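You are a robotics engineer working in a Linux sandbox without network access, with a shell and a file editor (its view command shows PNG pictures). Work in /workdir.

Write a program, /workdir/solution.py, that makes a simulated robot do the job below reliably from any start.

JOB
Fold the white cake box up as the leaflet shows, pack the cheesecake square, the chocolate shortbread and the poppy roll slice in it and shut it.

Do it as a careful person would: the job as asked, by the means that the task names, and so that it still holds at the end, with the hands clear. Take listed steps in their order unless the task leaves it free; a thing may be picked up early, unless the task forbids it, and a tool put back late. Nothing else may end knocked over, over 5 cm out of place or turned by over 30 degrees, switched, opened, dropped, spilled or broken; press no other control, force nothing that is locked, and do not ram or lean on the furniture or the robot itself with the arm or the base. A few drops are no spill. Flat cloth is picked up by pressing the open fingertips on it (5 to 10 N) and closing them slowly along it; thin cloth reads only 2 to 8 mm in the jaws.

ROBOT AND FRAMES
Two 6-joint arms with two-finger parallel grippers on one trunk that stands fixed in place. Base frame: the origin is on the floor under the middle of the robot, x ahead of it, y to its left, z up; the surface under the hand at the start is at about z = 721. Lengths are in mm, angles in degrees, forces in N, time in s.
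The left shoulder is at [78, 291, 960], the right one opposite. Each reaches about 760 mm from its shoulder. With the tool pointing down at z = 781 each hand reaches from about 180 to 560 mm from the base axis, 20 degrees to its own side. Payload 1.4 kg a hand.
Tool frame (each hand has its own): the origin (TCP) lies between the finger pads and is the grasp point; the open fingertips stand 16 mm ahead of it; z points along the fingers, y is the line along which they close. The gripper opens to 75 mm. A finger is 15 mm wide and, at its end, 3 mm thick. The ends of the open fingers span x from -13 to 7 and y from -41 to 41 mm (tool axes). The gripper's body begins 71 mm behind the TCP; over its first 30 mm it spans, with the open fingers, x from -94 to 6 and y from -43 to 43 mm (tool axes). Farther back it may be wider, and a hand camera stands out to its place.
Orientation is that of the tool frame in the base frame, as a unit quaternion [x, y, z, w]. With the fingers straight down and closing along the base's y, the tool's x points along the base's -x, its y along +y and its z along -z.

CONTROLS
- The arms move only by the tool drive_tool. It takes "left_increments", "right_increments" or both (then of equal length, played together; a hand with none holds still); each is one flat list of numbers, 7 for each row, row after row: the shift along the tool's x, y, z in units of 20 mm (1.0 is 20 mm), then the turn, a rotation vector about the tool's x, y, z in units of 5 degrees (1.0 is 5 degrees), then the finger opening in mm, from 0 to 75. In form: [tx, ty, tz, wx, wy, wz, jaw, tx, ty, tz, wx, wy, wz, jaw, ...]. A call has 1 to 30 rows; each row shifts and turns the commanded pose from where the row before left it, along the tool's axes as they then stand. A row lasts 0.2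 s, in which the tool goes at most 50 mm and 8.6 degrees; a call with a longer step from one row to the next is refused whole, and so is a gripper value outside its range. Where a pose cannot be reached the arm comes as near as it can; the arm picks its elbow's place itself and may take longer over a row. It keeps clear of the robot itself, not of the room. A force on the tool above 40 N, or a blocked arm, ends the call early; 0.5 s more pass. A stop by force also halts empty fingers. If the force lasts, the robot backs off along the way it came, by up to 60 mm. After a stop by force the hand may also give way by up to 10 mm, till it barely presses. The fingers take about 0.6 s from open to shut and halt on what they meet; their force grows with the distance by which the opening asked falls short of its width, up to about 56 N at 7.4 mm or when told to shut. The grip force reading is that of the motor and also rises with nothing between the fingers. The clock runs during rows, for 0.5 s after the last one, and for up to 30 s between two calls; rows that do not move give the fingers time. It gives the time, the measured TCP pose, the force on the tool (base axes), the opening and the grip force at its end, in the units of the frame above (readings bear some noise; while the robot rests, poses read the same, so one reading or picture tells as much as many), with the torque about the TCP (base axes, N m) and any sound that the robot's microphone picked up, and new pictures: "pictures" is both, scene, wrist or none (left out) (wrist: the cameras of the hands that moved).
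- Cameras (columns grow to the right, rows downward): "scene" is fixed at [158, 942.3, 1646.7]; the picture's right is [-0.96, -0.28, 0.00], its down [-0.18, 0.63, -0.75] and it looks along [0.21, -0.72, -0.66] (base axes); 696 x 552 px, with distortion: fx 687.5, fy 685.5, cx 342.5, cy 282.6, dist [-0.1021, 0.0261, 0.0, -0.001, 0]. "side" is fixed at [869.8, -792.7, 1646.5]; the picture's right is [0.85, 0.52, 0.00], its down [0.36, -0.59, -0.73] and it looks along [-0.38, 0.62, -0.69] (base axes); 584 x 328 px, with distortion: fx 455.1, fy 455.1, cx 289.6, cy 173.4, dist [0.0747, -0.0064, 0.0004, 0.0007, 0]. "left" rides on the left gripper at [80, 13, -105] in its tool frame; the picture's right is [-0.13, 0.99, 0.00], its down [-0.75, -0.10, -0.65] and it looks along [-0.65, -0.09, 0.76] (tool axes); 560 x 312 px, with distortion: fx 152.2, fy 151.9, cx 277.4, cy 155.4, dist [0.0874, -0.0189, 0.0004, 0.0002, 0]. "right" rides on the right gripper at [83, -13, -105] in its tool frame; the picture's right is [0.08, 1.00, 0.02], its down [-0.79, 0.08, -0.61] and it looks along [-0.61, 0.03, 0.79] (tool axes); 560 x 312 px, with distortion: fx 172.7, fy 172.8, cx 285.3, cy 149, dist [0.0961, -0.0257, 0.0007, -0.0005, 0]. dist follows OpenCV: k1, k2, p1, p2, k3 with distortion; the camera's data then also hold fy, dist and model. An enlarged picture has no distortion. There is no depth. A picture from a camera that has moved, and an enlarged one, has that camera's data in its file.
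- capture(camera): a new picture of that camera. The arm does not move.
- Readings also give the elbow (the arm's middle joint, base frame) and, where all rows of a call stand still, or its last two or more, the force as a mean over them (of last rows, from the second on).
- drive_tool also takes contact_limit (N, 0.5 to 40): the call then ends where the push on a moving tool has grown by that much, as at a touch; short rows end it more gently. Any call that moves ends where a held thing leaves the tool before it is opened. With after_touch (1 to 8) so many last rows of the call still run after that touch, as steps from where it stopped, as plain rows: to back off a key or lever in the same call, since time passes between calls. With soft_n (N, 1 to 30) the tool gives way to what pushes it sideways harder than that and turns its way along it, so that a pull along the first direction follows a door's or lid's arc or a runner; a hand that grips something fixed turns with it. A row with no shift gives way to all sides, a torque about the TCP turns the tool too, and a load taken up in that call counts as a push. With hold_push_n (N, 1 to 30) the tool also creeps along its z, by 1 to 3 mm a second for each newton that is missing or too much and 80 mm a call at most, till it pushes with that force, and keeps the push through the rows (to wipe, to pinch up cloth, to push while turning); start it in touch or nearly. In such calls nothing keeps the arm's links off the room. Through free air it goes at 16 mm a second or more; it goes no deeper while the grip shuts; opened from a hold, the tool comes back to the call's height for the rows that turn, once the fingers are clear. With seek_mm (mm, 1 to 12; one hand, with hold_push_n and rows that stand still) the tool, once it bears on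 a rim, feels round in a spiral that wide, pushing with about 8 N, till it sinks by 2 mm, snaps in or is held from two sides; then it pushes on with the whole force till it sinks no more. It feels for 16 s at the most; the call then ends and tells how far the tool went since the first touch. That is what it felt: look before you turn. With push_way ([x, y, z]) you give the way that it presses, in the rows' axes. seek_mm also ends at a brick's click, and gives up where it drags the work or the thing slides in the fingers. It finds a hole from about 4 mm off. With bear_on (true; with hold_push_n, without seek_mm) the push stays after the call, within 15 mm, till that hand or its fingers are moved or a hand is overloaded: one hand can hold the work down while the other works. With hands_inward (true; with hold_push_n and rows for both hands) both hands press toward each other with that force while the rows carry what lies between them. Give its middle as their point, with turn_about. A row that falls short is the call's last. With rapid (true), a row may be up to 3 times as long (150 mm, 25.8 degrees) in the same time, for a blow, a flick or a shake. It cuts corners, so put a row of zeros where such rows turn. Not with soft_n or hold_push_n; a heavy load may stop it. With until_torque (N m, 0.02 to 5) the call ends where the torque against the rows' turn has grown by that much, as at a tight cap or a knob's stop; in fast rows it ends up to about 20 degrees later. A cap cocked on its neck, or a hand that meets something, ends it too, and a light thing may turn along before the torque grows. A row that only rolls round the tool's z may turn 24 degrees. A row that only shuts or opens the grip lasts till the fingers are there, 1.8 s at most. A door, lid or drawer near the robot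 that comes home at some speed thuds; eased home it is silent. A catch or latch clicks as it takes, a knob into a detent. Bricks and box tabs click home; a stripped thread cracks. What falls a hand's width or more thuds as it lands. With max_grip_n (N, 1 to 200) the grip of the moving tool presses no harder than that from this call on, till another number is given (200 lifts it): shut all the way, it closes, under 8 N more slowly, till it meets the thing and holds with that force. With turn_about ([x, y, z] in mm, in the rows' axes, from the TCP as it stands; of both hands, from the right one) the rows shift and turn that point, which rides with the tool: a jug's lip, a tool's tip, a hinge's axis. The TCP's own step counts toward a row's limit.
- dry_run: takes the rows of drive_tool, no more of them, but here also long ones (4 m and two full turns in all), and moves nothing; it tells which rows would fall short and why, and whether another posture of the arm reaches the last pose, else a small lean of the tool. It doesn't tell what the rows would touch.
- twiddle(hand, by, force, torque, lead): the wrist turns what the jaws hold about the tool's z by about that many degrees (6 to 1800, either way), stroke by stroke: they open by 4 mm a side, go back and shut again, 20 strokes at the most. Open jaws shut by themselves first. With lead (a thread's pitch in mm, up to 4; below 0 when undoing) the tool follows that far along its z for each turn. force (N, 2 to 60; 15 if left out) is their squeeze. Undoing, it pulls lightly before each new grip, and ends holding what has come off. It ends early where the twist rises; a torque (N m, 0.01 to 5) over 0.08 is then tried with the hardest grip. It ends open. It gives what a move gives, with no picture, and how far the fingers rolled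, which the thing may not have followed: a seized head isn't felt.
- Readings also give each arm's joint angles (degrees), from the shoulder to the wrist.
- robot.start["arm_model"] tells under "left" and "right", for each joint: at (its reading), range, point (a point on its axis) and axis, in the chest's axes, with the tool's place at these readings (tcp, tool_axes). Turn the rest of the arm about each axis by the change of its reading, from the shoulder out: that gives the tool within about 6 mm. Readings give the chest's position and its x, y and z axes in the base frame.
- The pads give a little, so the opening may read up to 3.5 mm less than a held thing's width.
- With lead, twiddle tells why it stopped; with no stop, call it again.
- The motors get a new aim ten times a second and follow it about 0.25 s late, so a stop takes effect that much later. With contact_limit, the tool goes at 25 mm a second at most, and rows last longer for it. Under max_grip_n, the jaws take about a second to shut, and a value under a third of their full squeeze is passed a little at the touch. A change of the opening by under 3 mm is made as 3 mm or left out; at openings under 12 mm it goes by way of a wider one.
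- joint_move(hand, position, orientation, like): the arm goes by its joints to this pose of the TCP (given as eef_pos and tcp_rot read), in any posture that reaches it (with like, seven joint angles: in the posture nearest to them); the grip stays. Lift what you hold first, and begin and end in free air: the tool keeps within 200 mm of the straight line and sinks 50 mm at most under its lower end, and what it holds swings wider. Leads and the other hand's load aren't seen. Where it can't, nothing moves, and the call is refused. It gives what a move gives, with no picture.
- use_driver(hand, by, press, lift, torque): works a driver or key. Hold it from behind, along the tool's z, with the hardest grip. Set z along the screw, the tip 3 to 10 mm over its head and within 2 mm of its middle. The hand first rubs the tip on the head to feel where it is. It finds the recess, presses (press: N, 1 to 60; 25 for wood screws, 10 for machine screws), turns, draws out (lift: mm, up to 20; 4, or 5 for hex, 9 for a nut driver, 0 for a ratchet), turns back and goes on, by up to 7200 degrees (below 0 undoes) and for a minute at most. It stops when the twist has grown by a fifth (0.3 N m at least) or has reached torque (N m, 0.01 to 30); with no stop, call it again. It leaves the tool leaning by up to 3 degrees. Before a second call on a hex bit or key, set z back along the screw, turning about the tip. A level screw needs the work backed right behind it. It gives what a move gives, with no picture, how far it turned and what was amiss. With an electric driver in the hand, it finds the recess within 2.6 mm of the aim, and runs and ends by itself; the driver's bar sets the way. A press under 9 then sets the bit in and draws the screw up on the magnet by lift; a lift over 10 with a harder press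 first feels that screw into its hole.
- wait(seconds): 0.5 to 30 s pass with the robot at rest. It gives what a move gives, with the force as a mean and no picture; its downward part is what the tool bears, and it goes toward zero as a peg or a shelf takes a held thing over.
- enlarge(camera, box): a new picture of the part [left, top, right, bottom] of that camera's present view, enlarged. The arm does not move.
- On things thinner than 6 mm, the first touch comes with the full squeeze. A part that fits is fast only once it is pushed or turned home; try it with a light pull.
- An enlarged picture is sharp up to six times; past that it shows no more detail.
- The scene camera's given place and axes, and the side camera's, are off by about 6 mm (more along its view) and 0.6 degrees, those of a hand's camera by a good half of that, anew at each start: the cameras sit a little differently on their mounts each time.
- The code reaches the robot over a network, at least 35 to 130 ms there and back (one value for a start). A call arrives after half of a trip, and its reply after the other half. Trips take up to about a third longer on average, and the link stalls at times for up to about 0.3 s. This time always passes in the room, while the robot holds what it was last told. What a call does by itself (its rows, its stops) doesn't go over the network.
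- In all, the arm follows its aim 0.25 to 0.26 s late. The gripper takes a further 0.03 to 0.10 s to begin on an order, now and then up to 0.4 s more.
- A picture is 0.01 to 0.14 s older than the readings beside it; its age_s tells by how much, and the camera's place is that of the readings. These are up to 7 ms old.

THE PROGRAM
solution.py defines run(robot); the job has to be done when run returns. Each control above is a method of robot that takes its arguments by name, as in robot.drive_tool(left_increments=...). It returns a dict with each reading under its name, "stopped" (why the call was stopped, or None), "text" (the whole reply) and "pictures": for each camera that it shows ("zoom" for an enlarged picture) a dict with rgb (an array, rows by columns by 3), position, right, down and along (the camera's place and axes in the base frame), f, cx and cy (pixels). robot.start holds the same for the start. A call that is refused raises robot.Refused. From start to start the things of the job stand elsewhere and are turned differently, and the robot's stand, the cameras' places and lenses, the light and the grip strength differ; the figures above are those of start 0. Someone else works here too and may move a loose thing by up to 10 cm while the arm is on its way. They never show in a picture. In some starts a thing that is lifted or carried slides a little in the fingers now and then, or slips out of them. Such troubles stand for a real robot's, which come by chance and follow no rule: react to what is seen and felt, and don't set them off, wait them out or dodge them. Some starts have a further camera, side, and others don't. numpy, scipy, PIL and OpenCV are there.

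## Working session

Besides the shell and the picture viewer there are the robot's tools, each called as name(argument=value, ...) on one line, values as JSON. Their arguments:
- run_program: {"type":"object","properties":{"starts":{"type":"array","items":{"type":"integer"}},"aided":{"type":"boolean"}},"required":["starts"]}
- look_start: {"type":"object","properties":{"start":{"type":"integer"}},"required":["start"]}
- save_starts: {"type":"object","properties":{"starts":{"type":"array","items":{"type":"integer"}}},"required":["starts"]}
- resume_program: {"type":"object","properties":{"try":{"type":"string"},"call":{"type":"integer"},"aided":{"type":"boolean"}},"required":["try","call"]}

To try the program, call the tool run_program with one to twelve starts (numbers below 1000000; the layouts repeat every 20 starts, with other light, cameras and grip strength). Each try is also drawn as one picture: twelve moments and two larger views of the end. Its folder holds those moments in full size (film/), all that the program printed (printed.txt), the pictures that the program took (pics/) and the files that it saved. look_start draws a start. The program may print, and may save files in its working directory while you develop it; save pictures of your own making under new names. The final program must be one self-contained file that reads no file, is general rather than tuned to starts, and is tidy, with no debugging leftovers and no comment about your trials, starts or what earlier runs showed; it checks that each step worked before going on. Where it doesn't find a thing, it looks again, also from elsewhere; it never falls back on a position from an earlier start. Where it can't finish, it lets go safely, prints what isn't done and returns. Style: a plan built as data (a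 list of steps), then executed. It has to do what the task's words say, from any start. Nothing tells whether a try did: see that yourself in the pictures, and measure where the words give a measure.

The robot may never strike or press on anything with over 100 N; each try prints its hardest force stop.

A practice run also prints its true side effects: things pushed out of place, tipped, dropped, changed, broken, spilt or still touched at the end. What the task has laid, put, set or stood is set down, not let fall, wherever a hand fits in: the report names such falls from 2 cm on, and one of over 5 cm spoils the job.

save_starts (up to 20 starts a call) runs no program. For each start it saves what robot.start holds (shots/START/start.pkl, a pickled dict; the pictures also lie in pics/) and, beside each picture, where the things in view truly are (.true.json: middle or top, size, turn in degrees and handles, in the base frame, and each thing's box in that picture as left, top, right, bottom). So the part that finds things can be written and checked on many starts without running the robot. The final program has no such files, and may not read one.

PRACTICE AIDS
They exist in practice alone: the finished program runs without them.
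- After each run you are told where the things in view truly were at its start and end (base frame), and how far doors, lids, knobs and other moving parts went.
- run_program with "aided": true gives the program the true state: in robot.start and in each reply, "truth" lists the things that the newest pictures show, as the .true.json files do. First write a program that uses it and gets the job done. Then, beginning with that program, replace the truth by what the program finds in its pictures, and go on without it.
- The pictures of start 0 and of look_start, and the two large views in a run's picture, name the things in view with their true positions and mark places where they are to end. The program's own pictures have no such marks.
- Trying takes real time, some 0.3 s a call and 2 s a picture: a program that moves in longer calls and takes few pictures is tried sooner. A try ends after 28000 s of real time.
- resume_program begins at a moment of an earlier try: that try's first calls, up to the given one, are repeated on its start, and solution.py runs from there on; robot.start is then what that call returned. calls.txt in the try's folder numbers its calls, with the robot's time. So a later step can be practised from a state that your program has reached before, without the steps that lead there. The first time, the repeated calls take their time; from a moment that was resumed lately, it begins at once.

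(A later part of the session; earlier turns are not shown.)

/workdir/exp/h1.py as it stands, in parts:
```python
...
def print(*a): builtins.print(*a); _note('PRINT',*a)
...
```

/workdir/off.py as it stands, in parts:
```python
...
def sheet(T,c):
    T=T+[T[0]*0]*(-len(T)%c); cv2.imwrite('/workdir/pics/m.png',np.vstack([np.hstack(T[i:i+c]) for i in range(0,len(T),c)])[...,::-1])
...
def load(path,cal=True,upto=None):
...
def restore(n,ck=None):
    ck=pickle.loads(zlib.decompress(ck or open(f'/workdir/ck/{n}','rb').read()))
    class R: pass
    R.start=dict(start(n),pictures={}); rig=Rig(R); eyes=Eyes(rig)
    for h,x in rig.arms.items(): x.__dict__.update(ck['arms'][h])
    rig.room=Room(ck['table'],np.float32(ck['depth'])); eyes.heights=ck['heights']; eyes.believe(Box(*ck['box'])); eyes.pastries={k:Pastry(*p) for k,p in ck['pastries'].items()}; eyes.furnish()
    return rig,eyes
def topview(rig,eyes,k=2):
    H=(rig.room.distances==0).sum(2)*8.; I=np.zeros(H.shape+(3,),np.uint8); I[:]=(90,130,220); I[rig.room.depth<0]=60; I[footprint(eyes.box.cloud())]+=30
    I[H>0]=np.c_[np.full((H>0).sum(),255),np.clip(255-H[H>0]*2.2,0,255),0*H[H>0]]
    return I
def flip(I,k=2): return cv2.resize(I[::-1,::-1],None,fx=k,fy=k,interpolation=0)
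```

```bash
cd /workdir && cat src/58_hands.py
```

```text
# ---------------------------------------------------------------- handling the box

HEEL = -6.                                          # tool x of the fingertip's blunt corner
SCANT, AMPLE, PLENTY = 3., 8., 12.                  # merits: degrees or millimetres to spare
HANDY = vec(370, 0, 0), vec(0, -130, 0)             # the handiest place, and the box's point for it

# A way to do something; the hand comes in by the first pose. Its merit counts only up to a ceiling.
Option = namedtuple("Option", "hand poses jaw detail ceiling", defaults=[PLENTY])


class Handler:
    """Chooses hands and postures, holds the box and moves it to where the work can be done."""

    def __init__(self, rig, eyes):
        self.rig, self.eyes = rig, eyes

    @property
    def box(self):
        return self.eyes.box

    def ranked(self, options, shift, least):
        """The options that can be carried out after a shift as (merit, option, balls), the best first."""
        room, found = self.rig.room, []
        for hand, arm in self.rig.arms.items():
            own = [(i, option) for i, option in enumerate(options) if option.hand == hand]
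            if not own:
                continue
            size = max(len(option.poses) for _, option in own)
            q, spare = arm.ik(shift @ np.array([np.resize(option.poses, (size, 4, 4)) for _, option in own]))
            reached = np.flatnonzero(spare.min(1) > least)
            p, r = arm.balls(q[reached], own[0][1].jaw)
            over = p[..., 2] - r - room.table
            over[..., :FINGERS] = np.where(over < 4, room.depth[cells(p)], PLENTY)[..., :FINGERS]
            free = np.minimum(np.minimum(over, 5 + (room.from_things(p) - r) / 2).min((1, 2)),
                              from_body(arm, q[reached], own[0][1].jaw).min(1))
            for k, merit, centres in zip(reached, np.minimum(free, spare[reached].min(1)), p):
                rank, option = own[k]
                blame = self.rig.shunned.count((hand, option.detail))
                found.append((min(merit, option.ceiling) - 2 * blame - 1e-4 * rank, option, (centres, r)))
        return sorted((f for f in found if f[0] > least), key=by_merit, reverse=True)

    def choose(self, lists, swept, origin, T, least):
        """The best merit with the box at T, and an option of each list for it.

        One hand does the first list's part and the other hand all the rest. The card sweeps some points."""
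        rankings, best = [], (least, None)
        leeway = from_shelf(apply(T @ inv(origin), swept)).min(initial=PLENTY)
        for options in lists:
            rankings.append(leeway > least and self.ranked(options, T @ inv(origin), least))
            if not rankings[-1]:
                return best
        for merit, lead, balls in rankings[0][:25]:
            merit, chosen = min(merit, leeway), [lead]
            for ranking in rankings[1:]:
                partner = best[0], None
                for worth, option, others in ranking:
                    if min(merit, worth) <= partner[0]:
                        break
                    if option.hand != lead.hand:
                        worth = min(merit, worth, 5 + (gap(balls, others) - ARM_GAP) / 2)
                        partner = max(partner, (worth, option), key=by_merit)
                merit = partner[0]
                chosen.append(partner[1])
            best = max(best, (merit, chosen), key=by_merit)
        return best

    def plan_view(self):
        """The points of the box in its own frame, with the lid also laid back."""
        return apply(inv(self.box.T), np.r_[self.box.cloud(), self.box.folded({"back wall": 0}).cloud()])

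    def places(self):
        """Some free places for the box, the handiest first."""
        room, here, shape = self.rig.room, self.box.T, self.plan_view()
        inside = cv2.erode(np.uint8(footprint(apply(here, shape))), disc(2))
        rim = shape[inside[cells(apply(here, shape))] == 0][::2]
        steps = self.rig.random.normal(size=(4000, 3)) * np.linspace(.1, 1.3, 4000)[:, None]
        yaw = heading(here[:3, 0])
        turns = spin(Z, np.radians(yaw - wrap(yaw, 180) + 14 * steps[:, 2]))
        spots = HANDY[0] + steps * (45, 75, 0) + here[2, 3] * Z - turns @ HANDY[1]
        points = rim @ np.swapaxes(turns, 1, 2) + spots[:, None]
        leeway = room.from_things(points).min(1)
        free = ((from_shelf(points) > 5) & ((points[..., 0] > 135) | (room.depth[cells(points)] > 0))).all(1)
        free = np.flatnonzero(free & (leeway > 5) & (room.depth[cells(spots)] > 80) & (room.depth[cells(points.mean(1))] > 60))
        free = free[np.argsort((np.linalg.norm(steps, axis=1) - np.minimum(leeway, 25) / 30)[free])]
        return [pose(spots[k], turns[k]) for k in free[np.unique(np.int32(np.linspace(0, .99, 150) ** 2 * len(free)))[:len(free)]]]

    def path_to(self, place):
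        """A path along the table on which the box pushes nothing, or None."""
        here, shape = self.box.T, self.plan_view()

        def touching(T):
            return (self.rig.room.from_things(apply(T, shape)) < 2).sum()

        for bow in (0, 20, 40):
            path = [pose(-bow * np.sin(np.pi * s) * X) @ blend(here, place, s) for s in np.linspace(0, 1, 8)[1:]]
            if max(map(touching, path)) <= touching(here):
                return path

    def better(self, rate, least):
        """A move of the box to a place where rate(place, least) finds more room, or None."""
        move = None
        for enough in AMPLE + vec(3, 0, -1, -1, -2, -2, -3, -3):
            if move and least > enough or not move and least > enough + 1.5:
                break
            for place in self.places():
                worth, way = rate(place, least)
                path = way and self.path_to(place)
                mover = path and self.mover(path)
                if mover:
                    move, least = mover, worth
                    if worth > max(enough, AMPLE):
                        break
        note("better", least)
        return move

    def arrange(self, rate, moves=3):
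        """Move the box till there is ample room for some work; gives what is chosen for it."""
        for moves_left in range(moves, -1, -1):
            merit, choice = rate(self.box.T, SCANT)
            move = merit < AMPLE and moves_left and self.better(rate, merit + 1.5 * bool(choice))
            if not move:
                break
            move()
            note("move", merit, xyw(self.box)[[0, 1, 3]].round())
            self.eyes.look()
        if not choice:
            raise Crowded("there is no room for it")
        note("merit", merit)
        return choice

    def approach(self, chosen, origin):
        """Bring the hands to their first poses and look; gives the options for where the box then is."""
        rig, before = self.rig, self.box.T
        rig.chosen = [(option.hand, option.detail) for option in chosen]
        if len(chosen) == 1:
            rig.park(rig.other(chosen[0].hand))
        for hand, poses, jaw, *_ in chosen[1::-1]:
            rig.travel(hand, before @ inv(origin) @ poses[0], jaw)
        self.eyes.look()
        if (apart(before, self.box.T) > vec(15, 5)).any():
            raise Failure("the box has moved")
        return [option._replace(poses=self.box.T @ inv(origin) @ np.array(option.poses)) for option in chosen]

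    def prepare(self, *lists, shapes=()):
        """Get box and hands ready for an option of each list, with room for the box to take some shapes."""
        origin, swept = self.box.T, np.vstack([np.zeros((0, 3)), *(shape.cloud() for shape in shapes)])
        chosen = self.arrange(partial(self.choose, [list(options) for options in lists], swept, origin))
        note("chosen", [(o.hand, o.detail) for o in chosen])
        return self.approach(chosen, origin)

    def standing(self, box, but=()):
        """The points of the card that are off the table."""
        cloud = box.cloud([name for name in NAMES if name not in but])
        return np.r_[cloud[cloud[:, 2] > self.rig.room.table + 12], np.zeros((1, 3))]

    def clear(self, options, margin, but=()):
        """The options that bring the hand in clear of the panels that stand up; the clearer the better."""
        standing = cKDTree(self.standing(self.box, but))
        for option in options:
            p, r = hand_balls(np.array(option.poses[:3]), option.jaw)
            spare = (standing.query(p, distance_upper_bound=70)[0] - r).min() - margin
            if spare > 0:
                yield option._replace(ceiling=min(option.ceiling, AMPLE - 1 + spare / 2.5))

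    def holds(self, spots, jaw=50, height=75, but=()):
        """Ways to press the open fingertips on one of some flat spots of the box."""
        return self.clear((Option(hand, [raised(T, height), T], jaw, (spot, azimuth, pitch))
                           for spot, hand, pitch, azimuth in product(spots, HANDS, (-15, 0, -30, -45, 15), range(0, 360, 20))
                           for T in [self.box.T @ placed([*spot, CARD / 2], downward(azimuth, pitch),
                                                         (HEEL * np.sign(pitch), 0, 16))]), 8, but)

    def hold(self, option, force=12.):
        hand, (_, T, *_), *_ = option
        self.rig.move(hand, raised(T, 12), raised(T, 4), raised(T, -2))
        self.rig.move(hand, T, push=wrench(T, (TIP, -force * Z)))

    def let_go(self, option):
        T = self.rig.arms[option.hand].goal
        self.rig.move(option.hand, T)
        self.rig.move(option.hand, raised(T, 8), raised(T, 75))

    def edge_frame(self, name, along, way, pitch):
        """A frame (x outward, z up) on a crease that lies on the table, and a tool's turn across it.

        Along is the place on the panel's straight edge, from -1 to 1."""
        panel = PANELS[name]
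        out = np.cross(Z, panel.axis)
        a, b = (p for p in panel.outline if (p - panel.hinge) @ out > width_of(name) - .1)
        spot = (a + b) / 2 + along * (b - a) / 2 - width_of(name) * out
        return self.box.T @ pose(spot, rot(Z, heading(out))), downward(90 * way, pitch)

    def handles(self, names, leans, lift, places=(0, .55, -.55)):
        """Ways to take a standing wall from above, lift the box by it and lean it as given."""
        options = []
        for name, pitch, along, hand, way in product(names, (0, -15, 15, -30, -42), places, HANDS, (1, -1)):
            H, R = self.edge_frame(name, along, way, pitch)
            out = WALL * cosd(min(90, self.box.folds[name] + leans[0])) / 2
            frames = [H @ pose(np.zeros(3), rot(Y, lean)) for lean in leans]
            held = [F @ placed([0, 0, 18], R) for F in frames]
            coming = [frames[0] @ placed([out, 0, z], R) for z in (73, 18)]
            options.append(Option(hand, [*coming, *held, raised(held[0], lift)], 44, (name, pitch, along, way)))
        return self.clear(options, 0)

    def seize(self, option):
        hand, (_, first, T, *_), jaw, *_ = option
        self.rig.move(hand, first, step=14)
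        self.rig.play({hand: [Way(blend(first, T, s), jaw * (1 - s)) for s in (.3, .6, 1, 1, 1)]})

    def release(self, option):
        hand, (above, first, *_), jaw, *_ = option
        T = self.rig.arms[hand].goal
        self.rig.move(hand, T)
        self.rig.play({hand: [Way(blend(T, first, s), jaw * s) for s in (.3, .6, 1, 1)]})
        self.rig.move(hand, above)

    def mover(self, path):
        """A way to get the box along a path: by a wall if one stands, else under the fingertips."""
        walls = [name for name in ("front wall", "near side", "far side") if self.box.folds[name] > 80]
        if walls:
            options = self.handles(walls, [0], 3)
        else:
            options = self.holds([(0, y) for y in (-50, 0, -115, 50, -200)], 75)
        shifts = [T @ inv(self.box.T) for T in path[::-3]]
        found = self.ranked([o._replace(poses=[*o.poses, *(shift @ T for shift in shifts for T in o.poses)])
                             for o in options], np.eye(4), SCANT)
        return found and partial(self.carry if walls else self.slide, found[0][1], path)

    def slide(self, planned, path):
        option, = self.approach([planned], self.box.T)
        track = [T @ inv(self.box.T) @ option.poses[1] for T in path]
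        self.hold(option, 7)
        self.rig.move(option.hand, *track, step=10, swing=2,
                      push=wrench(track[-1], (TIP, 2.5 * unit((track[-1] - track[-2])[:3, 3]) - 7 * Z)))
        self.eyes.believe(self.box.moved(path[-1]))
        self.let_go(option)

    def carry(self, planned, path):
        option, = self.approach([planned], self.box.T)
        track = [T @ inv(self.box.T) @ option.poses for T in path]
        self.seize(option)
        self.rig.move(option.hand, *(poses[3] for poses in (option.poses, *track)), track[-1][2], step=10, swing=2)
        self.eyes.believe(self.box.moved(path[-1]))
        self.release(option._replace(poses=track[-1]))
```

```bash
cd /workdir && cat src/65_pack.py src/70_plan.py src/35_room.py
```

```text
# ---------------------------------------------------------------- packing

SOFT_GRIP = 4.5                                     # newtons that leave no dent
BITE = vec(-2, 0, 8)                                # the tool's point in the middle of a pastry
LENS = vec(82, 0, -105)                             # about where a hand's camera sits
CARRY = 88.                                         # the lift that clears the walls
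BENCH = vec(330, -130, 0), vec(330, 260, 2000)      # the line along which the box is worked on
ASIDE = 200.                                        # how far from it a pastry is out of the way
SPOTS = (35, -35), (-35, -35), (0, 31), (35, 33), (-35, 33), (0, -35), (35, 0), (-35, 0)


def spacing(spots, taken):
    """How far some spots of the base lie from each other and from those that are taken, up to enough."""
    return min([58, *(np.abs(np.subtract(a, b)).max() for i, a in enumerate(spots) for b in (*spots[:i], *taken))])


def off_bench(points):
    return np.linalg.norm(points - np.clip(points, *BENCH), axis=-1)


def astride_pastry(foot, azimuth, pitch):
    """The tool round a pastry, with the fingertips just clear of what it lies on."""
    T = placed(foot, downward(azimuth, -pitch), BITE)
    return raised(T, foot[2] + 3 - apply(T, [[6, 0, 16], [-6, 0, 16]])[:, 2].min())


class Packer(Handler):
    """Sets the pastries into the box."""

    def spot_of(self, name):
        return apply(inv(self.box.T), self.eyes.pastries[name].foot)[:2]

    def vacancies(self, inside):
        """The best spots for the other pastries while some lie in the box, and their spacing."""
        taken = [self.spot_of(name) for name in inside]
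        return max(((spacing(spots, taken), spots) for spots in combinations(SPOTS, len(PASTRIES) - len(inside))), key=by_merit)

    def inside(self):
        return [name for name in self.eyes.pastries if np.abs(self.spot_of(name)).max() < 60]

    def packed(self, name):
        """Whether a pastry lies in the box and, with those that go in before it, leaves room for the rest."""
        earlier = list(PASTRIES)[:list(PASTRIES).index(name) + 1]
        return name in self.inside() and self.vacancies(set(earlier) & set(self.inside()))[0] > 52

    def picks(self, name):
        """The ways to pick a pastry up, ranked."""
        eyes, pastry = self.eyes, self.eyes.pastries[name]
        eyes.furnish(but=name)
        picks = self.ranked([Option(hand, [raised(T, CARRY if eyes.aboard(name) else 45), T], 75, (pitch, azimuth))
                             for pitch in (*range(0, 40, 4), *range(40, 56, 2)) for azimuth in range(0, 360, 360 // pastry.corners)
                             for T in [astride_pastry(pastry.foot, pastry.yaw + azimuth, pitch)] for hand in HANDS], np.eye(4), 0)
        eyes.furnish()
        return picks

    def beside(self, picks, T):
        """Merit and option of each pick while the box stands at T, where it may be in the way or block the view."""
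        box = self.box.moved(T)
        walls = cKDTree(self.standing(box))
        for merit, pick, (p, r) in picks:
            hidden = (box.sight(apply(pick.poses[0], LENS), apply(pick.poses[1], [BITE]) - 8 * Z) > 0).any()
            room = (walls.query(p, distance_upper_bound=80)[0] - r).min()
            yield min(merit + 8, room + 3, 5 if hidden else 15) - pick.detail[0] / 50, pick

    def pair(self, picks, puts, origin, T, least):
        """The best merit with the box at T, and a way to pick up and one to put down that differ little."""
        puts = self.ranked(puts, T @ inv(origin), SCANT)
        return max([(least, None)] + [
            (min(merit, worth + 8) - abs(pick.detail[0] - put.detail[0]) / 12
             - max(0, -3 * pick.poses[0][:3, 1] @ put.poses[0][:3, 1]), [pick, put])
            for merit, pick in self.beside(picks, T) for worth, put, _ in puts if put.hand == pick.hand], key=by_merit)

    def pack(self, name):
        """Set a pastry down on a free spot of the base, with the box moved to suit."""
        eyes, width = self.eyes, self.eyes.locate(name).width
        origin, others = self.box.T, set(self.inside()) - {name}
        spot = self.vacancies(others)[1][0]
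        closing = max((90, 0), key=lambda angle: min(
            min(110 - np.abs(finger).max(), spacing([finger], [self.spot_of(other) for other in others]))
            for finger in spot + 36 * np.outer((1, -1), (cosd(angle), sind(angle)))))
        puts = self.clear((Option(hand, [raised(T, CARRY), raised(T, 25), T], width + 11, (pitch, azimuth))
                           for pitch in range(0, 41, 4) for azimuth in heading(origin[:3, 0]) + closing + vec(90, -90)
                           for T in [astride_pastry(self.box.at("base", *spot, CARD / 2), azimuth, pitch)]
                           for hand in HANDS), 2)
        pick, put = self.arrange(partial(self.pair, self.picks(name), list(puts), origin), 0 if eyes.aboard(name) else 3)
        note("pack", pick.hand, pick.detail, put.detail[0], spot, closing)
        self.approach([pick], self.box.T)
        self.transfer(name, pick, self.box.T @ inv(origin) @ put.poses[-1], self.box.at("base", *spot, CARD / 2),
                      lambda: self.box.T)

    def on_card(self):
        """The pastries that lie on a panel other than the base, if only in part."""
        return [name for name, pastry in self.eyes.pastries.items()
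                if self.rig.clutter.query(pastry.foot)[0] < pastry.width / 2 - 4 and name not in self.inside()]

    def put_aside(self):
        """Take the pastry that is most in the way of the folding to a free spot farther off."""
        eyes, room = self.eyes, self.rig.room
        loose = self.on_card() or [name for name, pastry in eyes.pastries.items()
                                   if not eyes.aboard(name) and off_bench(pastry.foot) < ASIDE]
        if not loose:
            return
        name = min(loose, key=lambda name: off_bench(eyes.pastries[name].foot))
        foot, spots = eyes.locate(name).foot, GROUND[::5, ::5].reshape(-1, 3) + (room.table + 1) * Z
        spots = spots[(off_bench(spots) > ASIDE + 15) & (room.depth[cells(spots)] > 60) & (spots[:, 0] > 240)
                      & (room.from_things(spots) > 55) & (self.rig.clutter.query(spots)[0] > 60)]
        options = []
        for spot, (merit, pick) in product(sorted(spots, key=lambda spot: np.linalg.norm(spot - foot))[:80],
                                           sorted(self.beside(self.picks(name), self.box.T), key=by_merit)[:-13:-1]):
            shoulder = self.rig.arms[pick.hand].foot
            down = pose(spot, rot(Z, heading(spot - shoulder) - heading(foot - shoulder))) @ pose(-foot) @ pick.poses[1]
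            way = [raised(blend(pick.poses[1], down, s), CARRY) for s in np.linspace(0, 1, 5)]
            options += [pick._replace(poses=[*pick.poses, *way, down], detail=tuple(spot))] * int(merit > SCANT)
        for _, option, _ in self.ranked(options, np.eye(4), 0)[:1]:
            note("aside", name, option.hand, np.array(option.detail))
            self.approach([option], self.box.T)
            self.transfer(name, option, option.poses[-1], vec(*option.detail), lambda: np.eye(4))

    def transfer(self, name, pick, down, foot, place):
        """Take a pastry gently from where the hand now sees it, and let go of it at a pose.

        That pose moves with what the pastry is set on, whose own pose place() gives."""
        rig, eyes, hand, arm = self.rig, self.eyes, pick.hand, self.rig.arms[pick.hand]
        planned, seen = pick.poses[1], eyes.inspect(hand, name)
        centre = apply(planned, BITE)
        askew = wrap(seen.yaw - heading(planned[:3, 1]), 90) if seen.corners == 4 else 0
        if np.linalg.norm((seen.foot - centre)[:2]) > 14 or abs(askew) > 14:
            raise Failure(f"the {name} has moved")
        T = pose((seen.foot - centre) * [1, 1, 0]) @ about(centre, rot(Z, askew)) @ planned
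        lifted = max((raised(blend(T, down, s), CARRY) for s in np.arange(0, .4, .06)), key=lambda U: min(arm.spare([U]), 5))
        way_up, before = [raised(T, 15), raised(T, 42), lifted], place()

        def holding():
            return abs(arm.width - seen.width) < 15

        def bring(*poses, **pace):
            if not holding():
                raise Failure(f"the {name} is not in the fingers")
            rig.play({hand: rig.line(hand, *poses, **pace)}, slips=0)

        for goal in (raised(T, 28), T):
            rig.move(hand, goal, step=10)
            rig.settle(hand)
        rig.play({hand: [Way(T, 0)] * 8}, slips=0, max_grip_n=SOFT_GRIP)
        try:
            bring(*way_up, raised(down, CARRY), step=18, swing=4)
            eyes.watch_box()
            if (apart(before, place()) > vec(20, 6)).any():
                raise Failure("the box has moved")
            down, foot = place() @ inv(before) @ down, apply(place() @ inv(before), foot)
            bring(raised(down, CARRY), step=8)
            rig.settle(hand, 2.5)
            bring(raised(down, 12), down, step=8)
        except Failure:
            if holding():
                bring(raised(arm.goal, lifted[2, 3] - arm.goal[2, 3]), *way_up[::-1], T, step=14, swing=4)
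            raise
        eyes.pastries[name] = seen._replace(foot=foot, yaw=heading(down[:3, 1]))
        eyes.furnish()
        rig.jaws(hand, seen.width + 11, max_grip_n=200)
        rig.move(hand, raised(down, 25), raised(down, CARRY))
        eyes.locate(name)


# ---------------------------------------------------------------- the plan

# A step acts till it is done; where there is no test, the act checks itself. It may make some folds.
Step = namedtuple("Step", "title act done folds tries", defaults=[None, None, 4])


def make_plan(rig, eyes):
    """The job as a list of stages, each a list of steps that build on each other."""
    folder, packer = Folder(rig, eyes), Packer(rig, eyes)

    def bent(name, least):
        return lambda: eyes.box.folds[name] >= least

    def stood(name, angle):
        return [Step(f"prise the {name} off the table", partial(folder.prise, name), bent(name, 24), {name: 30}, 9),
                Step(f"stand the {name} up", partial(folder.stand, name, angle), bent(name, 59), {name: 65})]

    def squared(name, force, angle):
        return [*stood(name, 127), Step(f"crease the {name} square", partial(folder.overfold, name, force, angle),
                                        bent(name, rest_after(angle) - 5), {name: 85}, 5)]

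    def ears(end):
        return [Step(f"turn the {name} in", partial(folder.ear, name), bent(name, 83), {name: 80})
                for name in (f"far {end} ear", f"near {end} ear")]

    cleared = Step("take the pastries off the card", packer.put_aside, lambda: not packer.on_card(), None, 6)
    return [[Step("find the blank", eyes.survey)],
            [cleared, *squared("far side", 14, 150)],
            squared("near side", 14, 150),
            [*ears("front"), Step("roll the front wall over the ears", folder.front, bent("inner wall", 80), CURLED)],
            ears("back"),
            [cleared, Step("raise the back wall and the lid", folder.raise_back, None, {"back wall": 40, "lid": 10}, 5)],
            [*squared("far wing", 22, 160), *squared("near wing", 22, 160), *stood("flap", 122),
             *(Step(f"pack the {name}", partial(packer.pack, name), partial(packer.packed, name), None, 10) for name in PASTRIES)],
            [Step("shut the lid", folder.shut, folder.is_shut, {"back wall": 25, "lid": 25, "flap": 70}, 6)]]


def recover(step, failure, rig, eyes):
    """After a mishap: make room if it was lacking, let go, and take stock, from elsewhere if need be."""
    if isinstance(failure, Crowded):
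        with suppress(Failure):
            Packer(rig, eyes).put_aside()
    else:
        rig.shunned += rig.chosen
    rig.retreat()
    if eyes.palettes:
        try:
            eyes.look(step.folds)
        except Failure:
            eyes.look(step.folds, elsewhere=True)


def carry_out(stage, rig, eyes):
    """Work at the first step that is not done till all are."""
    tried, passed, rig.shunned = [], [], []
    while step := next((s for s in stage if not (s.done() if s.done else s in passed)), None):
        if tried.count(step) == step.tries:
            raise Failure(f"{step.tries} tries to {step.title} have failed")
        tried.append(step)
        note("STEP", step.title)
        try:
            eyes.look(step.act())
            passed.append(step)
        except Failure as failure:
            print(f"Trouble on trying to {step.title}: {failure}")
            recover(step, failure, rig, eyes)


def run(robot):
    rig = Rig(robot)
    eyes = Eyes(rig)
    plan = make_plan(rig, eyes)
    try:
        while plan:
            carry_out(plan[0], rig, eyes)
            plan.pop(0)
        print("The box is folded, packed and shut.")
    except Failure as failure:
        left = [step.title for stage in plan for step in stage if not (eyes.box and step.done and step.done())]
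        print(f"Stopped, since {failure}. Not done: " + "; ".join(dict.fromkeys(left)))
    for hand in HANDS:
        with suppress(Failure):
            rig.park(hand)


# ---------------------------------------------------------------- the room

CELL = 4.                                           # millimetres to a cell of the table's map
GROUND = np.stack(np.meshgrid(np.arange(0, 860, CELL), np.arange(-700, 760, CELL), [0.], indexing="ij"), -1)[:, :, 0]
LEVELS = np.arange(0, 400, 8.)
SHELF = vec(-200, -440, 795), vec(168, 440, 925)    # what the arms must leave to the robot's body
CHEST = 112.                                        # how far ahead the hands must stay at any height


def cells(points):
    """The map's indices under some points."""
    index = np.clip(np.rint((points - GROUND[0, 0])[..., :2] / CELL), 0, np.array(GROUND.shape[:2]) - 1)
    return tuple(np.moveaxis(index.astype(int), -1, 0))


def disc(radius):
    return cv2.getStructuringElement(cv2.MORPH_ELLIPSE, (2 * int(radius) + 1,) * 2)


def around(point):
    """Each cell's distance from a point."""
    return np.linalg.norm((GROUND - point)[..., :2], axis=-1)


def from_shelf(points):
    return np.linalg.norm(points - np.clip(points, *SHELF), axis=-1)


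def from_body(arm, q, jaw):
    """An arm's distance from the robot's body as the robot reckons it, by its readings; q may be a stack."""
    p, r = arm.balls(q - np.radians(arm.errors[:6]), jaw)
    hand = FINGERS + len(HAND_BALLS)
    return np.minimum((from_shelf(p) - r)[..., :-UPPER_ARM].min(-1), (p[..., 0] - r - CHEST)[..., :hand].min(-1))


class Room:
    """The table's height, each cell's distance from its near edge, and what stands on it."""

    def __init__(self, table, depth=GROUND[..., 0], heights=None):
        self.table, self.depth = table, depth
        self.distances = np.full((1, 1, 1), 99.) if heights is None else distance_transform_edt(
            LEVELS >= heights[..., None], (CELL, CELL, LEVELS[1]))

    def from_things(self, points):
        index = (points - GROUND[0, 0] - self.table * Z) / (CELL, CELL, LEVELS[1])
        return map_coordinates(self.distances, np.moveaxis(index, -1, 0), order=1, mode="nearest")
```

```bash
cd /workdir && ls runs/067_start145 && cat off.py t3.py mall.py | cut -c1-220
```

```text
calls.txt
d.pkl
film
film.png
log.txt
pics
printed.txt
solution.py
import glob,pickle,sys
def note(*a): pass
exec(''.join(open(f).read() for f in sorted(glob.glob('/workdir/src/*.py'))))
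np.set_printoptions(precision=1,suppress=True,linewidth=200)
def start(n): return pickle.load(open(f'/workdir/shots/{n}/start.pkl','rb'))
import json,time
def things(n): return {t['name']:t for f in glob.glob(f'/workdir/shots/{n}/pics/*true.json') for t in json.load(open(f))['things']}
def draw(v,box,reach=3,k=2):
    I=cv2.resize(v.rgb,None,fx=k,fy=k,interpolation=cv2.INTER_CUBIC); m=v.match(box,reach)
    for p,n,o,f,r in zip(v.project(m.points)[0],m.normals,m.offsets,m.found,m.rim):
        cv2.circle(I,tuple(np.int32(np.rint((p+.5)*k-.5))),1,((0,255,0) if r else (0,0,255)) if f and abs(o)<1.3 else (255,0,0),-1)
    return I
def sheet(T,c):
    T=T+[T[0]*0]*(-len(T)%c); cv2.imwrite('/workdir/pics/m.png',np.vstack([np.hstack(T[i:i+c]) for i in range(0,len(T),c)])[...,::-1])
def xyw(b): return np.r_[b.T[:3,3],heading(b.T[:3,0])]
class D: pass
def load(path,cal=True,upto=None):
    d=D(); d.__dict__.update(pickle.load(open(path+'/d.pkl','rb'))); d.arms={h:Arm(d.start,h) for h in HANDS}; d.raw=d.views
    if cal:
        for h in HANDS: d.arms[h].errors=d.errors[h]
    def view(i,palette=None):
        p,table,a,T,f,n=d.raw[i]; p=dict(p); p['rgb']=cv2.imdecode(p['rgb'],1); arm=None
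        if a: arm=d.arms[a[0]]; arm.q,arm.way,arm.push=a[1:]
        v=View(p,table,arm,palette); v.true=Box(T,f); v.n=n; return v
    d.view=view; d.views=[view(i) for i in range(len(d.raw))[:upto]]
    return d
import zlib
def restore(n,ck=None):
    ck=pickle.loads(zlib.decompress(ck or open(f'/workdir/ck/{n}','rb').read()))
    class R: pass
    R.start=dict(start(n),pictures={}); rig=Rig(R); eyes=Eyes(rig)
    for h,x in rig.arms.items(): x.__dict__.update(ck['arms'][h])
    rig.room=Room(ck['table'],np.float32(ck['depth'])); eyes.heights=ck['heights']; eyes.believe(Box(*ck['box'])); eyes.pastries={k:Pastry(*p) for k,p in ck['pastries'].items()}; eyes.furnish()
    return rig,eyes
def topview(rig,eyes,k=2):
    H=(rig.room.distances==0).sum(2)*8.; I=np.zeros(H.shape+(3,),np.uint8); I[:]=(90,130,220); I[rig.room.depth<0]=60; I[footprint(eyes.box.cloud())]+=30
    I[H>0]=np.c_[np.full((H>0).sum(),255),np.clip(255-H[H>0]*2.2,0,255),0*H[H>0]]
    return I
def flip(I,k=2): return cv2.resize(I[::-1,::-1],None,fx=k,fy=k,interpolation=0)
from off import *
def why(F,o,shift):
    arm=F.rig.arms[o.hand]; room=F.rig.room; q,sp=arm.ik(shift@np.array(o.poses)); p,r=arm.balls(q,o.jaw)
    over=p[...,2]-r-room.table; over[...,:FINGERS]=np.where(over<4,room.depth[cells(p)],PLENTY)[...,:FINGERS]
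    th=5+(room.from_things(p)-r)/2; b=from_body(arm,q,o.jaw); k=sp.argmin()
    return f"{o.hand} {o.detail} spare {sp.min():.1f}@{k}/{len(sp)} q{np.degrees(q[k]).round()} over {over.min():.1f}@{np.unravel_index(over.argmin(),over.shape)} things {th.min():.1f}@{np.unravel_index(th.argmin(),th.sh
class Stop(Exception): pass
if __name__=='__main__':
    d=pickle.load(open('runs/060_start82/d.pkl','rb'))
    rig,eyes=restore(2,d['cks'][471]); F=Folder(rig,eyes); print(rig.arms['right'].errors[:6],np.degrees(rig.arms['right'].low),np.degrees(rig.arms['right'].high))
    def arrange(rate,moves=3):
        lists,swept,origin=rate.args
        for x,y,w in ((340,230,5),(340,170,10),(320,200,15)):
            T=pose([x,y,origin[2,3]],rot(Z,w)); print(x,y,w,rate(T,-20)[0])
            for m,o,_ in F.ranked(lists[0],T@inv(origin),-30)[:2]: print('  ',why(F,o,T@inv(origin)))
        raise Stop
    F.arrange=arrange
    try: F.raise_back()
    except Stop: pass
import subprocess,sys,re,os
from concurrent.futures import ThreadPoolExecutor
def one(n):
    os.makedirs(f'/tmp/m{n}',exist_ok=True)
    r=subprocess.run(['python3','/workdir/mock.py',n],cwd=f'/tmp/m{n}',capture_output=True,text=True,env=dict(os.environ,OMP_NUM_THREADS='1',OPENBLAS_NUM_THREADS='1'))
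    o=n+': '; st=''
    for l in open(f'/tmp/m{n}/log.txt'):
        w=l.split()
        if l[0]=='#': st=w[1][:3]+''.join(x[0].upper() for x in w[3:5])
        elif w[0]=='better': b=w[1]
        elif w[0]=='move': o+=f"{st}:{w[1]}>{b} "
        elif w[0]=='merit' and float(w[1])<8: o+=f'{st}={w[1]} '
        elif w[0]=='pack': o+=f'p{w[1][0]}{w[2][1:]}{w[4]} '
        elif w[0]=='aside': o+=' '.join(w)+' '
        elif w[0]=='PRINT' and w[1]=='Trouble': o+=st+'!'+l.split(':')[1].strip()[:25]+' '
    return o+r.stdout.strip().split('\n')[-1]+r.stderr[-300:]
for s in ThreadPoolExecutor(2).map(one,sys.argv[1:] or sorted(os.listdir('/workdir/ck'),key=int)): print(s[:600],flush=True)
```

```bash
cd /workdir && cat src/54_room.py src/56_look.py
```

```text
# ---------------------------------------------------------------- the table and the pastries

TALL = 290.                                         # taken for the height of what can't be seen past
NEXT_TABLE = 55.                                    # and of what adjoins the table's ends
PASTRIES = {"cheesecake square": 4, "chocolate shortbread": 4, "poppy roll slice": 20}     # corners; the paler first

Pastry = namedtuple("Pastry", "foot yaw width height corners")


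def footprint(points):
    """The cells of the map under a cloud of points."""
    marks = np.zeros(GROUND.shape[:2], np.uint8)
    marks[cells(points)] = 1
    return cv2.morphologyEx(marks, cv2.MORPH_CLOSE, np.ones((5, 5))) > 0


def votes(views, z):
    """For each cell at some height: how many views see table, white and baked things there."""
    return sum(view.kinds(GROUND + z * Z) * 1 for view in views)


def chart_room(views, table, covered):
    """For each cell: how far it lies from the table's near edge, and how high things may stand on it.

    Whatever stands on a cell is lower than any ray that passes over it and ends on the table,
    unless it is the flank of something tall, which may overhang."""
    blue, white, baked = votes(views, table)
    framed = sum(view.project(GROUND + table * Z)[1] * 1 for view in views)
    bare = np.uint8(blue >= np.maximum(np.clip((white + baked) / 2, 1, 3), framed / 5))
    bare = cv2.morphologyEx(bare, cv2.MORPH_OPEN, disc(2))
    patches = cv2.connectedComponents(cv2.morphologyEx(bare | covered, cv2.MORPH_CLOSE, disc(2)))[1]
    clear = patches == np.median(patches[covered])
    seen = clear & (bare > 0)
    front = GROUND[seen.argmax(0), np.arange(seen.shape[1])][seen.any(0)]
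    pairs = np.random.default_rng(0).choice(front, (200, 2))
    origin, inward = max(((a, unit(np.cross(b - a, Z))) for a, b in pairs if b[1] > a[1]),
                         key=lambda line: (np.abs((front - line[0]) @ line[1]) < 5).sum())
    depth, along = (GROUND - origin) @ inward, GROUND @ np.cross(Z, inward)
    ends = np.percentile(along[seen & (np.abs(depth - 90) < 80)], (.3, 99.7))
    beyond = np.maximum(along - ends[1], ends[0] - along)
    heights = np.full(bare.shape, TALL, np.float32)
    for height in (110, 80, 55, 35, 20, 10):
        heights[votes(views, table + height)[0] >= 2] = height
    under_arms = (from_shelf(GROUND + SHELF[0][2] * Z) < 70) & (white + baked < 4)
    heights[clear | under_arms | (depth < 12)] = 0
    heights[(beyond > -20) & (heights > NEXT_TABLE)] = NEXT_TABLE
    heights = cv2.medianBlur(cv2.morphologyEx(heights, cv2.MORPH_OPEN, disc(2)), 5)
    sideways = cv2.line(0 * disc(45), *np.int32(np.rint(45 + np.outer((45, -45), inward[:2] * (1, -1)))).tolist(), 1)
    overhung = cv2.dilate(cv2.morphologyEx(np.uint8(heights == TALL), cv2.MORPH_OPEN, disc(8)), sideways)
    heights[(overhung > 0) & (heights > 0)] = TALL
    return depth, np.where((beyond > 8) & ~covered, np.clip(beyond - 50, NEXT_TABLE, TALL), heights)


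def prism(pastry):
    angles = pastry.yaw + (np.arange(pastry.corners) + .5) * 360 / pastry.corners
    ring = np.c_[cosd(angles), sind(angles), 0 * angles] * pastry.width / 2 / cosd(180 / pastry.corners)
    return pastry.foot + np.r_[ring, ring + pastry.height * Z]


def fit_pastry(views, guess, spread):
    """Fit place, turn, width and height to the outline; gives the share of it that then fits."""
    def shaped(x):
        return Pastry(guess.foot + [*x[:2], 0], *(guess[1:4] + x[2:]), guess.corners)

    x, spread = np.zeros(5), np.array(spread, float)
    for reach in (10, 7, 5, 3, 2):
        corners, rows, misses, count = prism(shaped(x)), [np.zeros((0, 5))], [[]], 0
        moves = np.stack([prism(shaped(x + step)) - corners for step in np.eye(5)], -1)
        for view in views:
            pixels, seen = view.project(corners)
            if not seen.all():
                continue
            hull = cv2.convexHull(np.float32(pixels), returnPoints=False)[:, 0]
            sides = pixels[np.roll(hull, -1)] - pixels[hull]
            lengths = np.linalg.norm(sides, axis=1)
            at = np.interp((np.arange(48) + .5) / 48 * lengths.sum(), np.r_[0, lengths.cumsum()], np.arange(len(hull) + 1))
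            side, share = at.astype(int), (at % 1)[:, None]
            mix = np.eye(len(corners))[hull[side]] * (1 - share) + np.eye(len(corners))[np.roll(hull, -1)[side]] * share
            normals = sides[side, ::-1] * [1, -1] / lengths[side, None]
            light, tone = view.profiles(mix @ pixels, normals, reach)
            tone = np.clip(tone, 1, 3.5)
            fall, rise = tone[:, :-4] - tone[:, 4:], light[:, 4:] - light[:, :-4]
            offsets, found = best_steps(fall * (1 + np.clip(4 * rise, 0, 1)) * (light[:, 4:] > -1.3), reach, .5)
            rows.append(np.einsum("ni,nc,cij->nj", view.leverage(mix @ corners, normals), mix, moves)[found])
            misses.append(offsets[found] - .5)
            count += (found | (light[:, -1] > -1.3)).sum()
        J, miss, scale = np.vstack(rows), np.hstack(misses), max(1, reach / 2.5)
        weight = (scale + miss ** 2 / scale) ** -2
        x += np.linalg.solve(J.T @ (J * weight[:, None]) + np.diag(spread ** -2), J.T @ (weight * miss) - x / spread ** 2)
    return shaped(x), (np.abs(miss) < 1.2).sum() / max(count, 30)


def presence(views, box, pastry):
    """How many views show a pastry at its place, less those that show the place empty.

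    A sheen takes most of the colour out of a glaze, but leaves it darker and warmer than card."""
    points, total = pastry.foot + np.mgrid[-10:11:10, -10:11:10, 13:14].reshape(3, -1).T, 0.
    for view in views:
        samples, seen = view.read(points)
        light, tone = samples[seen & ~(box.sight(view.T[:3, 3], points) > 0).any(0)].T
        baked = tone > np.where(light < -.6, 1.42, 2)
        total += (baked.sum() - (~baked & (light > -.7)).sum()) / len(points)
    return total


def find_pastries(views, table, where, names):
    """Those of some pastries that lie on certain cells of the map."""
    blue, white, baked = votes(views, table + 12)
    evidence = np.float32(where & (baked > 1.5 * (blue + white)))
    evidence, found = cv2.filter2D(evidence, -1, np.float32(disc(6) / disc(6).sum())), []
    while evidence.max() > .55 and len(found) < 12:
        foot = GROUND.reshape(-1, 3)[cv2.blur(evidence, (3, 3)).argmax()] + (table + 1) * Z
        evidence[around(foot) < 46] = 0
        near = sorted((view for view in views if view.kinds(foot[None] + 12 * Z)[2]),
                      key=lambda view: np.linalg.norm(view.T[:3, 3] - foot))[:8]
        pastry, share = max((fit_pastry(near, Pastry(foot, yaw, 51., 21., corners), (15, 15, 25, 3, 2))
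                             for yaw, corners in ((0, 20), (0, 4), (30, 4), (60, 4))), key=lambda f: f[1])
        top = pastry.foot + pastry.height * Z + np.mgrid[-15:16:6, -15:16:6, :1].reshape(3, -1).T
        if share > (.65 if len(near) > 4 else .55):
            found.append((share, np.median([view.read(top)[0][:, 0] for view in near]), pastry))
    distinct = []
    for _, light, pastry in sorted(found, key=lambda f: -f[0]):
        if all(np.linalg.norm(pastry.foot - other.foot) > 40 for _, other in distinct):
            distinct.append((light, pastry))
    named = {}
    for corners in set(PASTRIES.values()):
        alike = [name for name in PASTRIES if name in names and PASTRIES[name] == corners]
        shaped = [f for f in distinct if f[1].corners == corners][:len(alike)]
        named.update(zip(alike, (pastry for _, pastry in sorted(shaped, key=lambda f: -f[0]))))
    return named


# ---------------------------------------------------------------- looking

class Eyes:
    """Keeps track of the box and of what stands round it."""

    def __init__(self, rig):
        self.rig, self.box, self.heights, self.pastries = rig, None, None, {}
        self.palettes, self.scene = {}, None        # what the survey tells about the cameras

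    def snap(self, camera):
        picture = self.rig.robot.capture(camera=camera)["pictures"][camera]
        view = View(picture, self.rig.room.table, self.rig.arms.get(camera), self.palettes.get(camera))
        if camera == "scene" and self.scene is not None:
            view.T = view.given = self.scene
        return view

    def aboard(self, name):
        """Whether a pastry lies on the card."""
        return name in self.pastries and (self.box.sight(self.pastries[name].foot + 12 * Z,
                                                         self.pastries[name].foot[None] - 5 * Z) > 0).any()

    def believe(self, box):
        for name in filter(self.aboard, PASTRIES):
            pastry, shift = self.pastries[name], box.T @ inv(self.box.T)
            self.pastries[name] = pastry._replace(foot=apply(shift, pastry.foot), yaw=pastry.yaw + heading(shift[:3, 0]))
        self.box, self.rig.clutter = box, cKDTree(box.cloud())

    def overview(self):
        """Pictures of the whole table from both hands."""
        rig, views = self.rig, []
        for hand in sorted(HANDS, key=lambda h: rig.arms[h].side * rig.arms[h].goal[1, 3]):
            arm = rig.arms[hand]
            rig.park(rig.other(hand))
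            rig.travel(hand, placed([290, 70 * arm.side, rig.room.table + 215], downward(180, 8)), 75)
            views.append(self.snap(hand))
            rig.park(hand)
            views.append(self.snap(hand))
        return views

    def chart(self, views, blank):
        """Map the table and find the pastries in pictures that all show the flat blank at one place."""
        shares = [support([view], blank)[0] for view in views if len(view.match(blank, 2).points) > 60]
        if len(shares) < 4 or sorted(shares)[1] < .35:
            raise Failure("the flat blank is not seen lying still")
        self.pastries = {}
        self.believe(blank)
        table = blank.T[2, 3] - CARD / 2
        depth, self.heights = chart_room(views, table, footprint(blank.cloud()))
        self.rig.room = Room(table, depth)
        self.seek(views, PASTRIES)

    def seek(self, views, names):
        """Search the table for some pastries."""
        room = self.rig.room
        where = (room.depth > 0) & (around(370 * X) < 560) & (cv2.erode(np.float32(self.heights), disc(5)) < TALL)
        for name in set(self.pastries) - set(names):
            where &= around(self.pastries[name].foot) > 42
        bulky = cv2.dilate(cv2.erode(np.uint8(self.heights > 55), disc(6)), disc(9))
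        for name, pastry in find_pastries(views, room.table, where, names).items():
            note("found", name, pastry.foot)
            self.pastries[name] = pastry
            self.heights = np.minimum(self.heights, np.where(around(pastry.foot) < np.where(bulky, 46, 100), 1, TALL))
        self.furnish()

    def furnish(self, but=None):
        """Tell the arms what stands on the table."""
        heights, room = np.float32(self.heights), self.rig.room
        for pastry in (self.pastries[name] for name in self.pastries if name != but and not self.aboard(name)):
            outline = np.transpose(cells(prism(pastry)[:pastry.corners])[::-1])
            heights = cv2.fillPoly(heights.copy(), [np.int32(outline)], pastry.height + 6)
        self.rig.room = Room(room.table, room.depth, heights)

    def stances(self, view, count):
        """Postures from which pictures of the blank tell most about the errors of a view's arm."""
        rig, arm, random = self.rig, view.arm, np.random.default_rng(1)
        probe, choices = copy(view), []
        outline = apply(self.box.T, EDGES.point[EDGES.cut])
        for _ in range(3000):
            tip = self.box.at("base", *random.uniform([-140, -350, 65], [140, 200, 170]))
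            T = placed(tip, turn(random.uniform(-.65, .65, 3) * [1, 1, 0]) @ downward(random.uniform(0, 360)))
            q, spare = arm.ik(T)
            if spare < 12 or len(choices) >= 12 * count:
                continue
            probe.posture, probe.T = (q, 0., FREE), T @ probe.mount
            pixels, seen = probe.project(outline)
            if np.mean(seen & (pixels[:, 1] < probe.c[1] + 10)) > .4 and (rig.gaps(arm.name, q, 75) > (45, 25, 45)).all():
                sway = probe.sway()
                sway = np.r_[sway[:3] - skew(tip) @ sway[3:], 300 * sway[3:]]
                choices.append((T, q, np.c_[sway, np.eye(6)[:, :3], np.r_[np.cross(Z, tip), 300 * Z] / 57]))
        doubt, chosen = np.diag(np.r_[Arm.SPREAD, 5, 5, 5, .5] ** 2), []
        for _ in range(min(count, len(choices))):
            gains = [np.linalg.det(np.eye(6) + J @ doubt @ J.T) for _, _, J in choices]
            chosen.append(choices.pop(int(np.argmax(gains))))
            J = chosen[-1][2]
            doubt = np.linalg.inv(np.linalg.inv(doubt) + J.T @ J)
        while chosen:
            yield chosen.pop(int(np.argmin([np.abs(q - arm.q).sum() for _, q, _ in chosen])))[0]

    def survey(self):
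        """Find the flat blank, and learn the errors of arms and cameras from its known outline."""
        rig, arms = self.rig, list(self.rig.arms.values())
        first = {camera: self.snap(camera) for camera in rig.robot.start["pictures"]}
        views = [*first.values(), *self.overview()]
        self.chart(views, find_blank(views, arms, rig.room.table))
        for hand in HANDS:
            for T in self.stances(first[hand], 10):
                if rig.route(hand, T) is not None:
                    rig.travel(hand, T)
                    views.append(self.snap(hand))
            rig.park(hand)
        self.chart(views, fit(views, self.box, {}, (12, 8, 5, 3, 2, 2), arms)[0])
        self.scene = first["scene"].T
        self.palettes = {"scene": first["scene"].palette, **{
            arm.name: np.median([view.palette for view in views if view.arm is arm], 0) for arm in arms}}

    def watch_box(self, expected=None, elsewhere=False):
        """See how the box lies and is folded; gives the views."""
        views = self.overview() if elsewhere else [self.snap(hand) for hand in HANDS]
        views.append(self.snap("scene"))
        box = track(views, self.box, expected or {})
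        share, count = support(views, box)
        note("share", share * 100, count)
        if share < .38 or count < 40:
            raise Failure("the box is not to be made out")
        self.believe(box)
        return views

    def look(self, expected=None, elsewhere=False):
        """Watch the box, and follow the pastries that have left their places."""
        views = self.watch_box(expected, elsewhere)
        gone = [name for name in PASTRIES if name not in self.pastries or presence(views, self.box, self.pastries[name]) < -.5]
        if gone:
            note("gone", gone)
            self.seek(views, gone)
        return views

    def locate(self, name):
        """Make sure where a pastry is."""
        def shown(views):
            return name in self.pastries and presence(views, self.box, self.pastries[name]) > .4

        for elsewhere in (False, True):
            views = self.look(elsewhere=elsewhere)
            if not shown(views):
                self.seek(views, [name])
            if shown(views):
                return self.pastries[name]
        self.pastries.pop(name, None)
        raise Failure(f"the {name} is not to be seen")

    def inspect(self, hand, name):
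        """A pastry as a hand sees it from close above."""
        known, view = self.pastries[name], self.snap(hand)
        guesses = [known._replace(foot=known.foot + [x, y, 0], yaw=known.yaw + yaw)
                   for x, y, yaw in product((0, -20, 20), (0, -20, 20), (0, -25, 25) if known.corners == 4 else (0,))]
        pastry, share = max((fit_pastry([view], guess, (10, 10, 12 if known.corners == 4 else .01, 2, 1.5)) for guess in guesses),
                            key=lambda f: f[1] - np.linalg.norm(f[0].foot - known.foot) / 300)
        note("inspect", share * 100, pastry.foot - known.foot, pastry.yaw - known.yaw, pastry.width)
        if share < .4 or presence([view], self.box, pastry) < -.3:
            del self.pastries[name]
            raise Failure(f"the {name} has moved")
        self.pastries[name] = pastry
        return pastry
```

```bash
cd /workdir && cat > t7.py <<'E'
from off import *
d=pickle.load(open('runs/067_start145/d.pkl','rb')); print(sorted(d['cks']))
rig,eyes=restore(5,d['cks'][67]); a=flip(topview(rig,eyes)); print({k:(p.foot.round(),round(p.width)) for k,p in eyes.pastries.items()})
d2=pickle.load(open('runs/064_start125/d.pkl','rb')); k=sorted(d2['cks'])[0]
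rig,eyes=restore(5,d2['cks'][k]); b=flip(topview(rig,eyes)); print({k:(p.foot.round(),round(p.width)) for k,p in eyes.pastries.items()})
sheet([a,b],1)
E
python3 t7.py; ls runs/067_start145/pics | head -50 | tr '\n' ' '
```

```text
[0, 59, 67, 75, 83, 91, 99, 107, 115, 123]
{'cheesecake square': (array([496., 194., 723.]), 47), 'poppy roll slice': (array([676., -15., 723.]), 47), 'chocolate shortbread': (array([596.,  84., 723.]), 52)}
000_left.json 000_left.png 000_right.json 000_right.png 000_scene.json 000_scene.png 000_side.json 000_side.png 001_scene.json 001_scene.png 002_right.json 002_right.png 003_left.json 003_left.png 004_side.json 004_side.png 008_right.json 008_right.png 010_right.json 010_right.png 013_left.json 013_left.png 015_left.json 015_left.png 018_left.json 018_left.png 020_left.json 020_left.png 023_left.json 023_left.png 025_left.json 025_left.png 028_left.json 028_left.png 031_left.json 031_left.png 033_left.json 033_left.png 036_left.json 036_left.png 038_left.json 038_left.png 041_left.json 041_left.png 045_right.json 045_right.png 049_right.json 049_right.png 051_right.json 051_right.png Traceback (most recent call last):
  File "/workdir/t7.py", line 5, in <module>
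    rig,eyes=restore(5,d2['cks'][k]); b=flip(topview(rig,eyes)); print({k:(p.foot.round(),round(p.width)) for k,p in eyes.pastries.items()})
             ~~~~~~~^^^^^^^^^^^^^^^^
  File "/workdir/off.py", line 33, in restore
    rig.room=Room(ck['table'],np.float32(ck['depth'])); eyes.heights=ck['heights']; eyes.believe(Box(*ck['box'])); eyes.pastries={k:Pastry(*p) for k,p in ck['pastries'].items()}; eyes.furnish()
                                                                                                 ~~~^^^^^^^^^^^^
TypeError: off.Box() argument after * must be an iterable, not NoneType
```

View /workdir/pics/m.png

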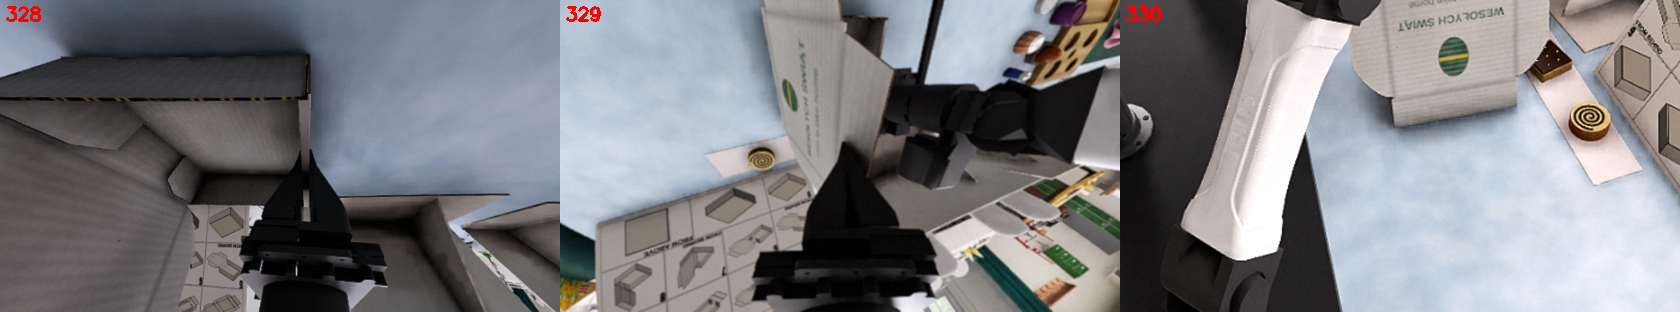

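```bash
cd /workdir && sed -i "s/sorted(d2\['cks'\])\[0\]/sorted(d2['cks'])[1]/" t7.py && python3 t7.py
```

```text
[0, 59, 67, 75, 83, 91, 99, 107, 115, 123]
{'cheesecake square': (array([496., 194., 723.]), 47), 'poppy roll slice': (array([676., -15., 723.]), 47), 'chocolate shortbread': (array([596.,  84., 723.]), 52)}
{'cheesecake square': (array([597.,  88., 723.]), 53), 'chocolate shortbread': (array([496., 196., 723.]), 45), 'poppy roll slice': (array([682., -12., 723.]), 56)}
```

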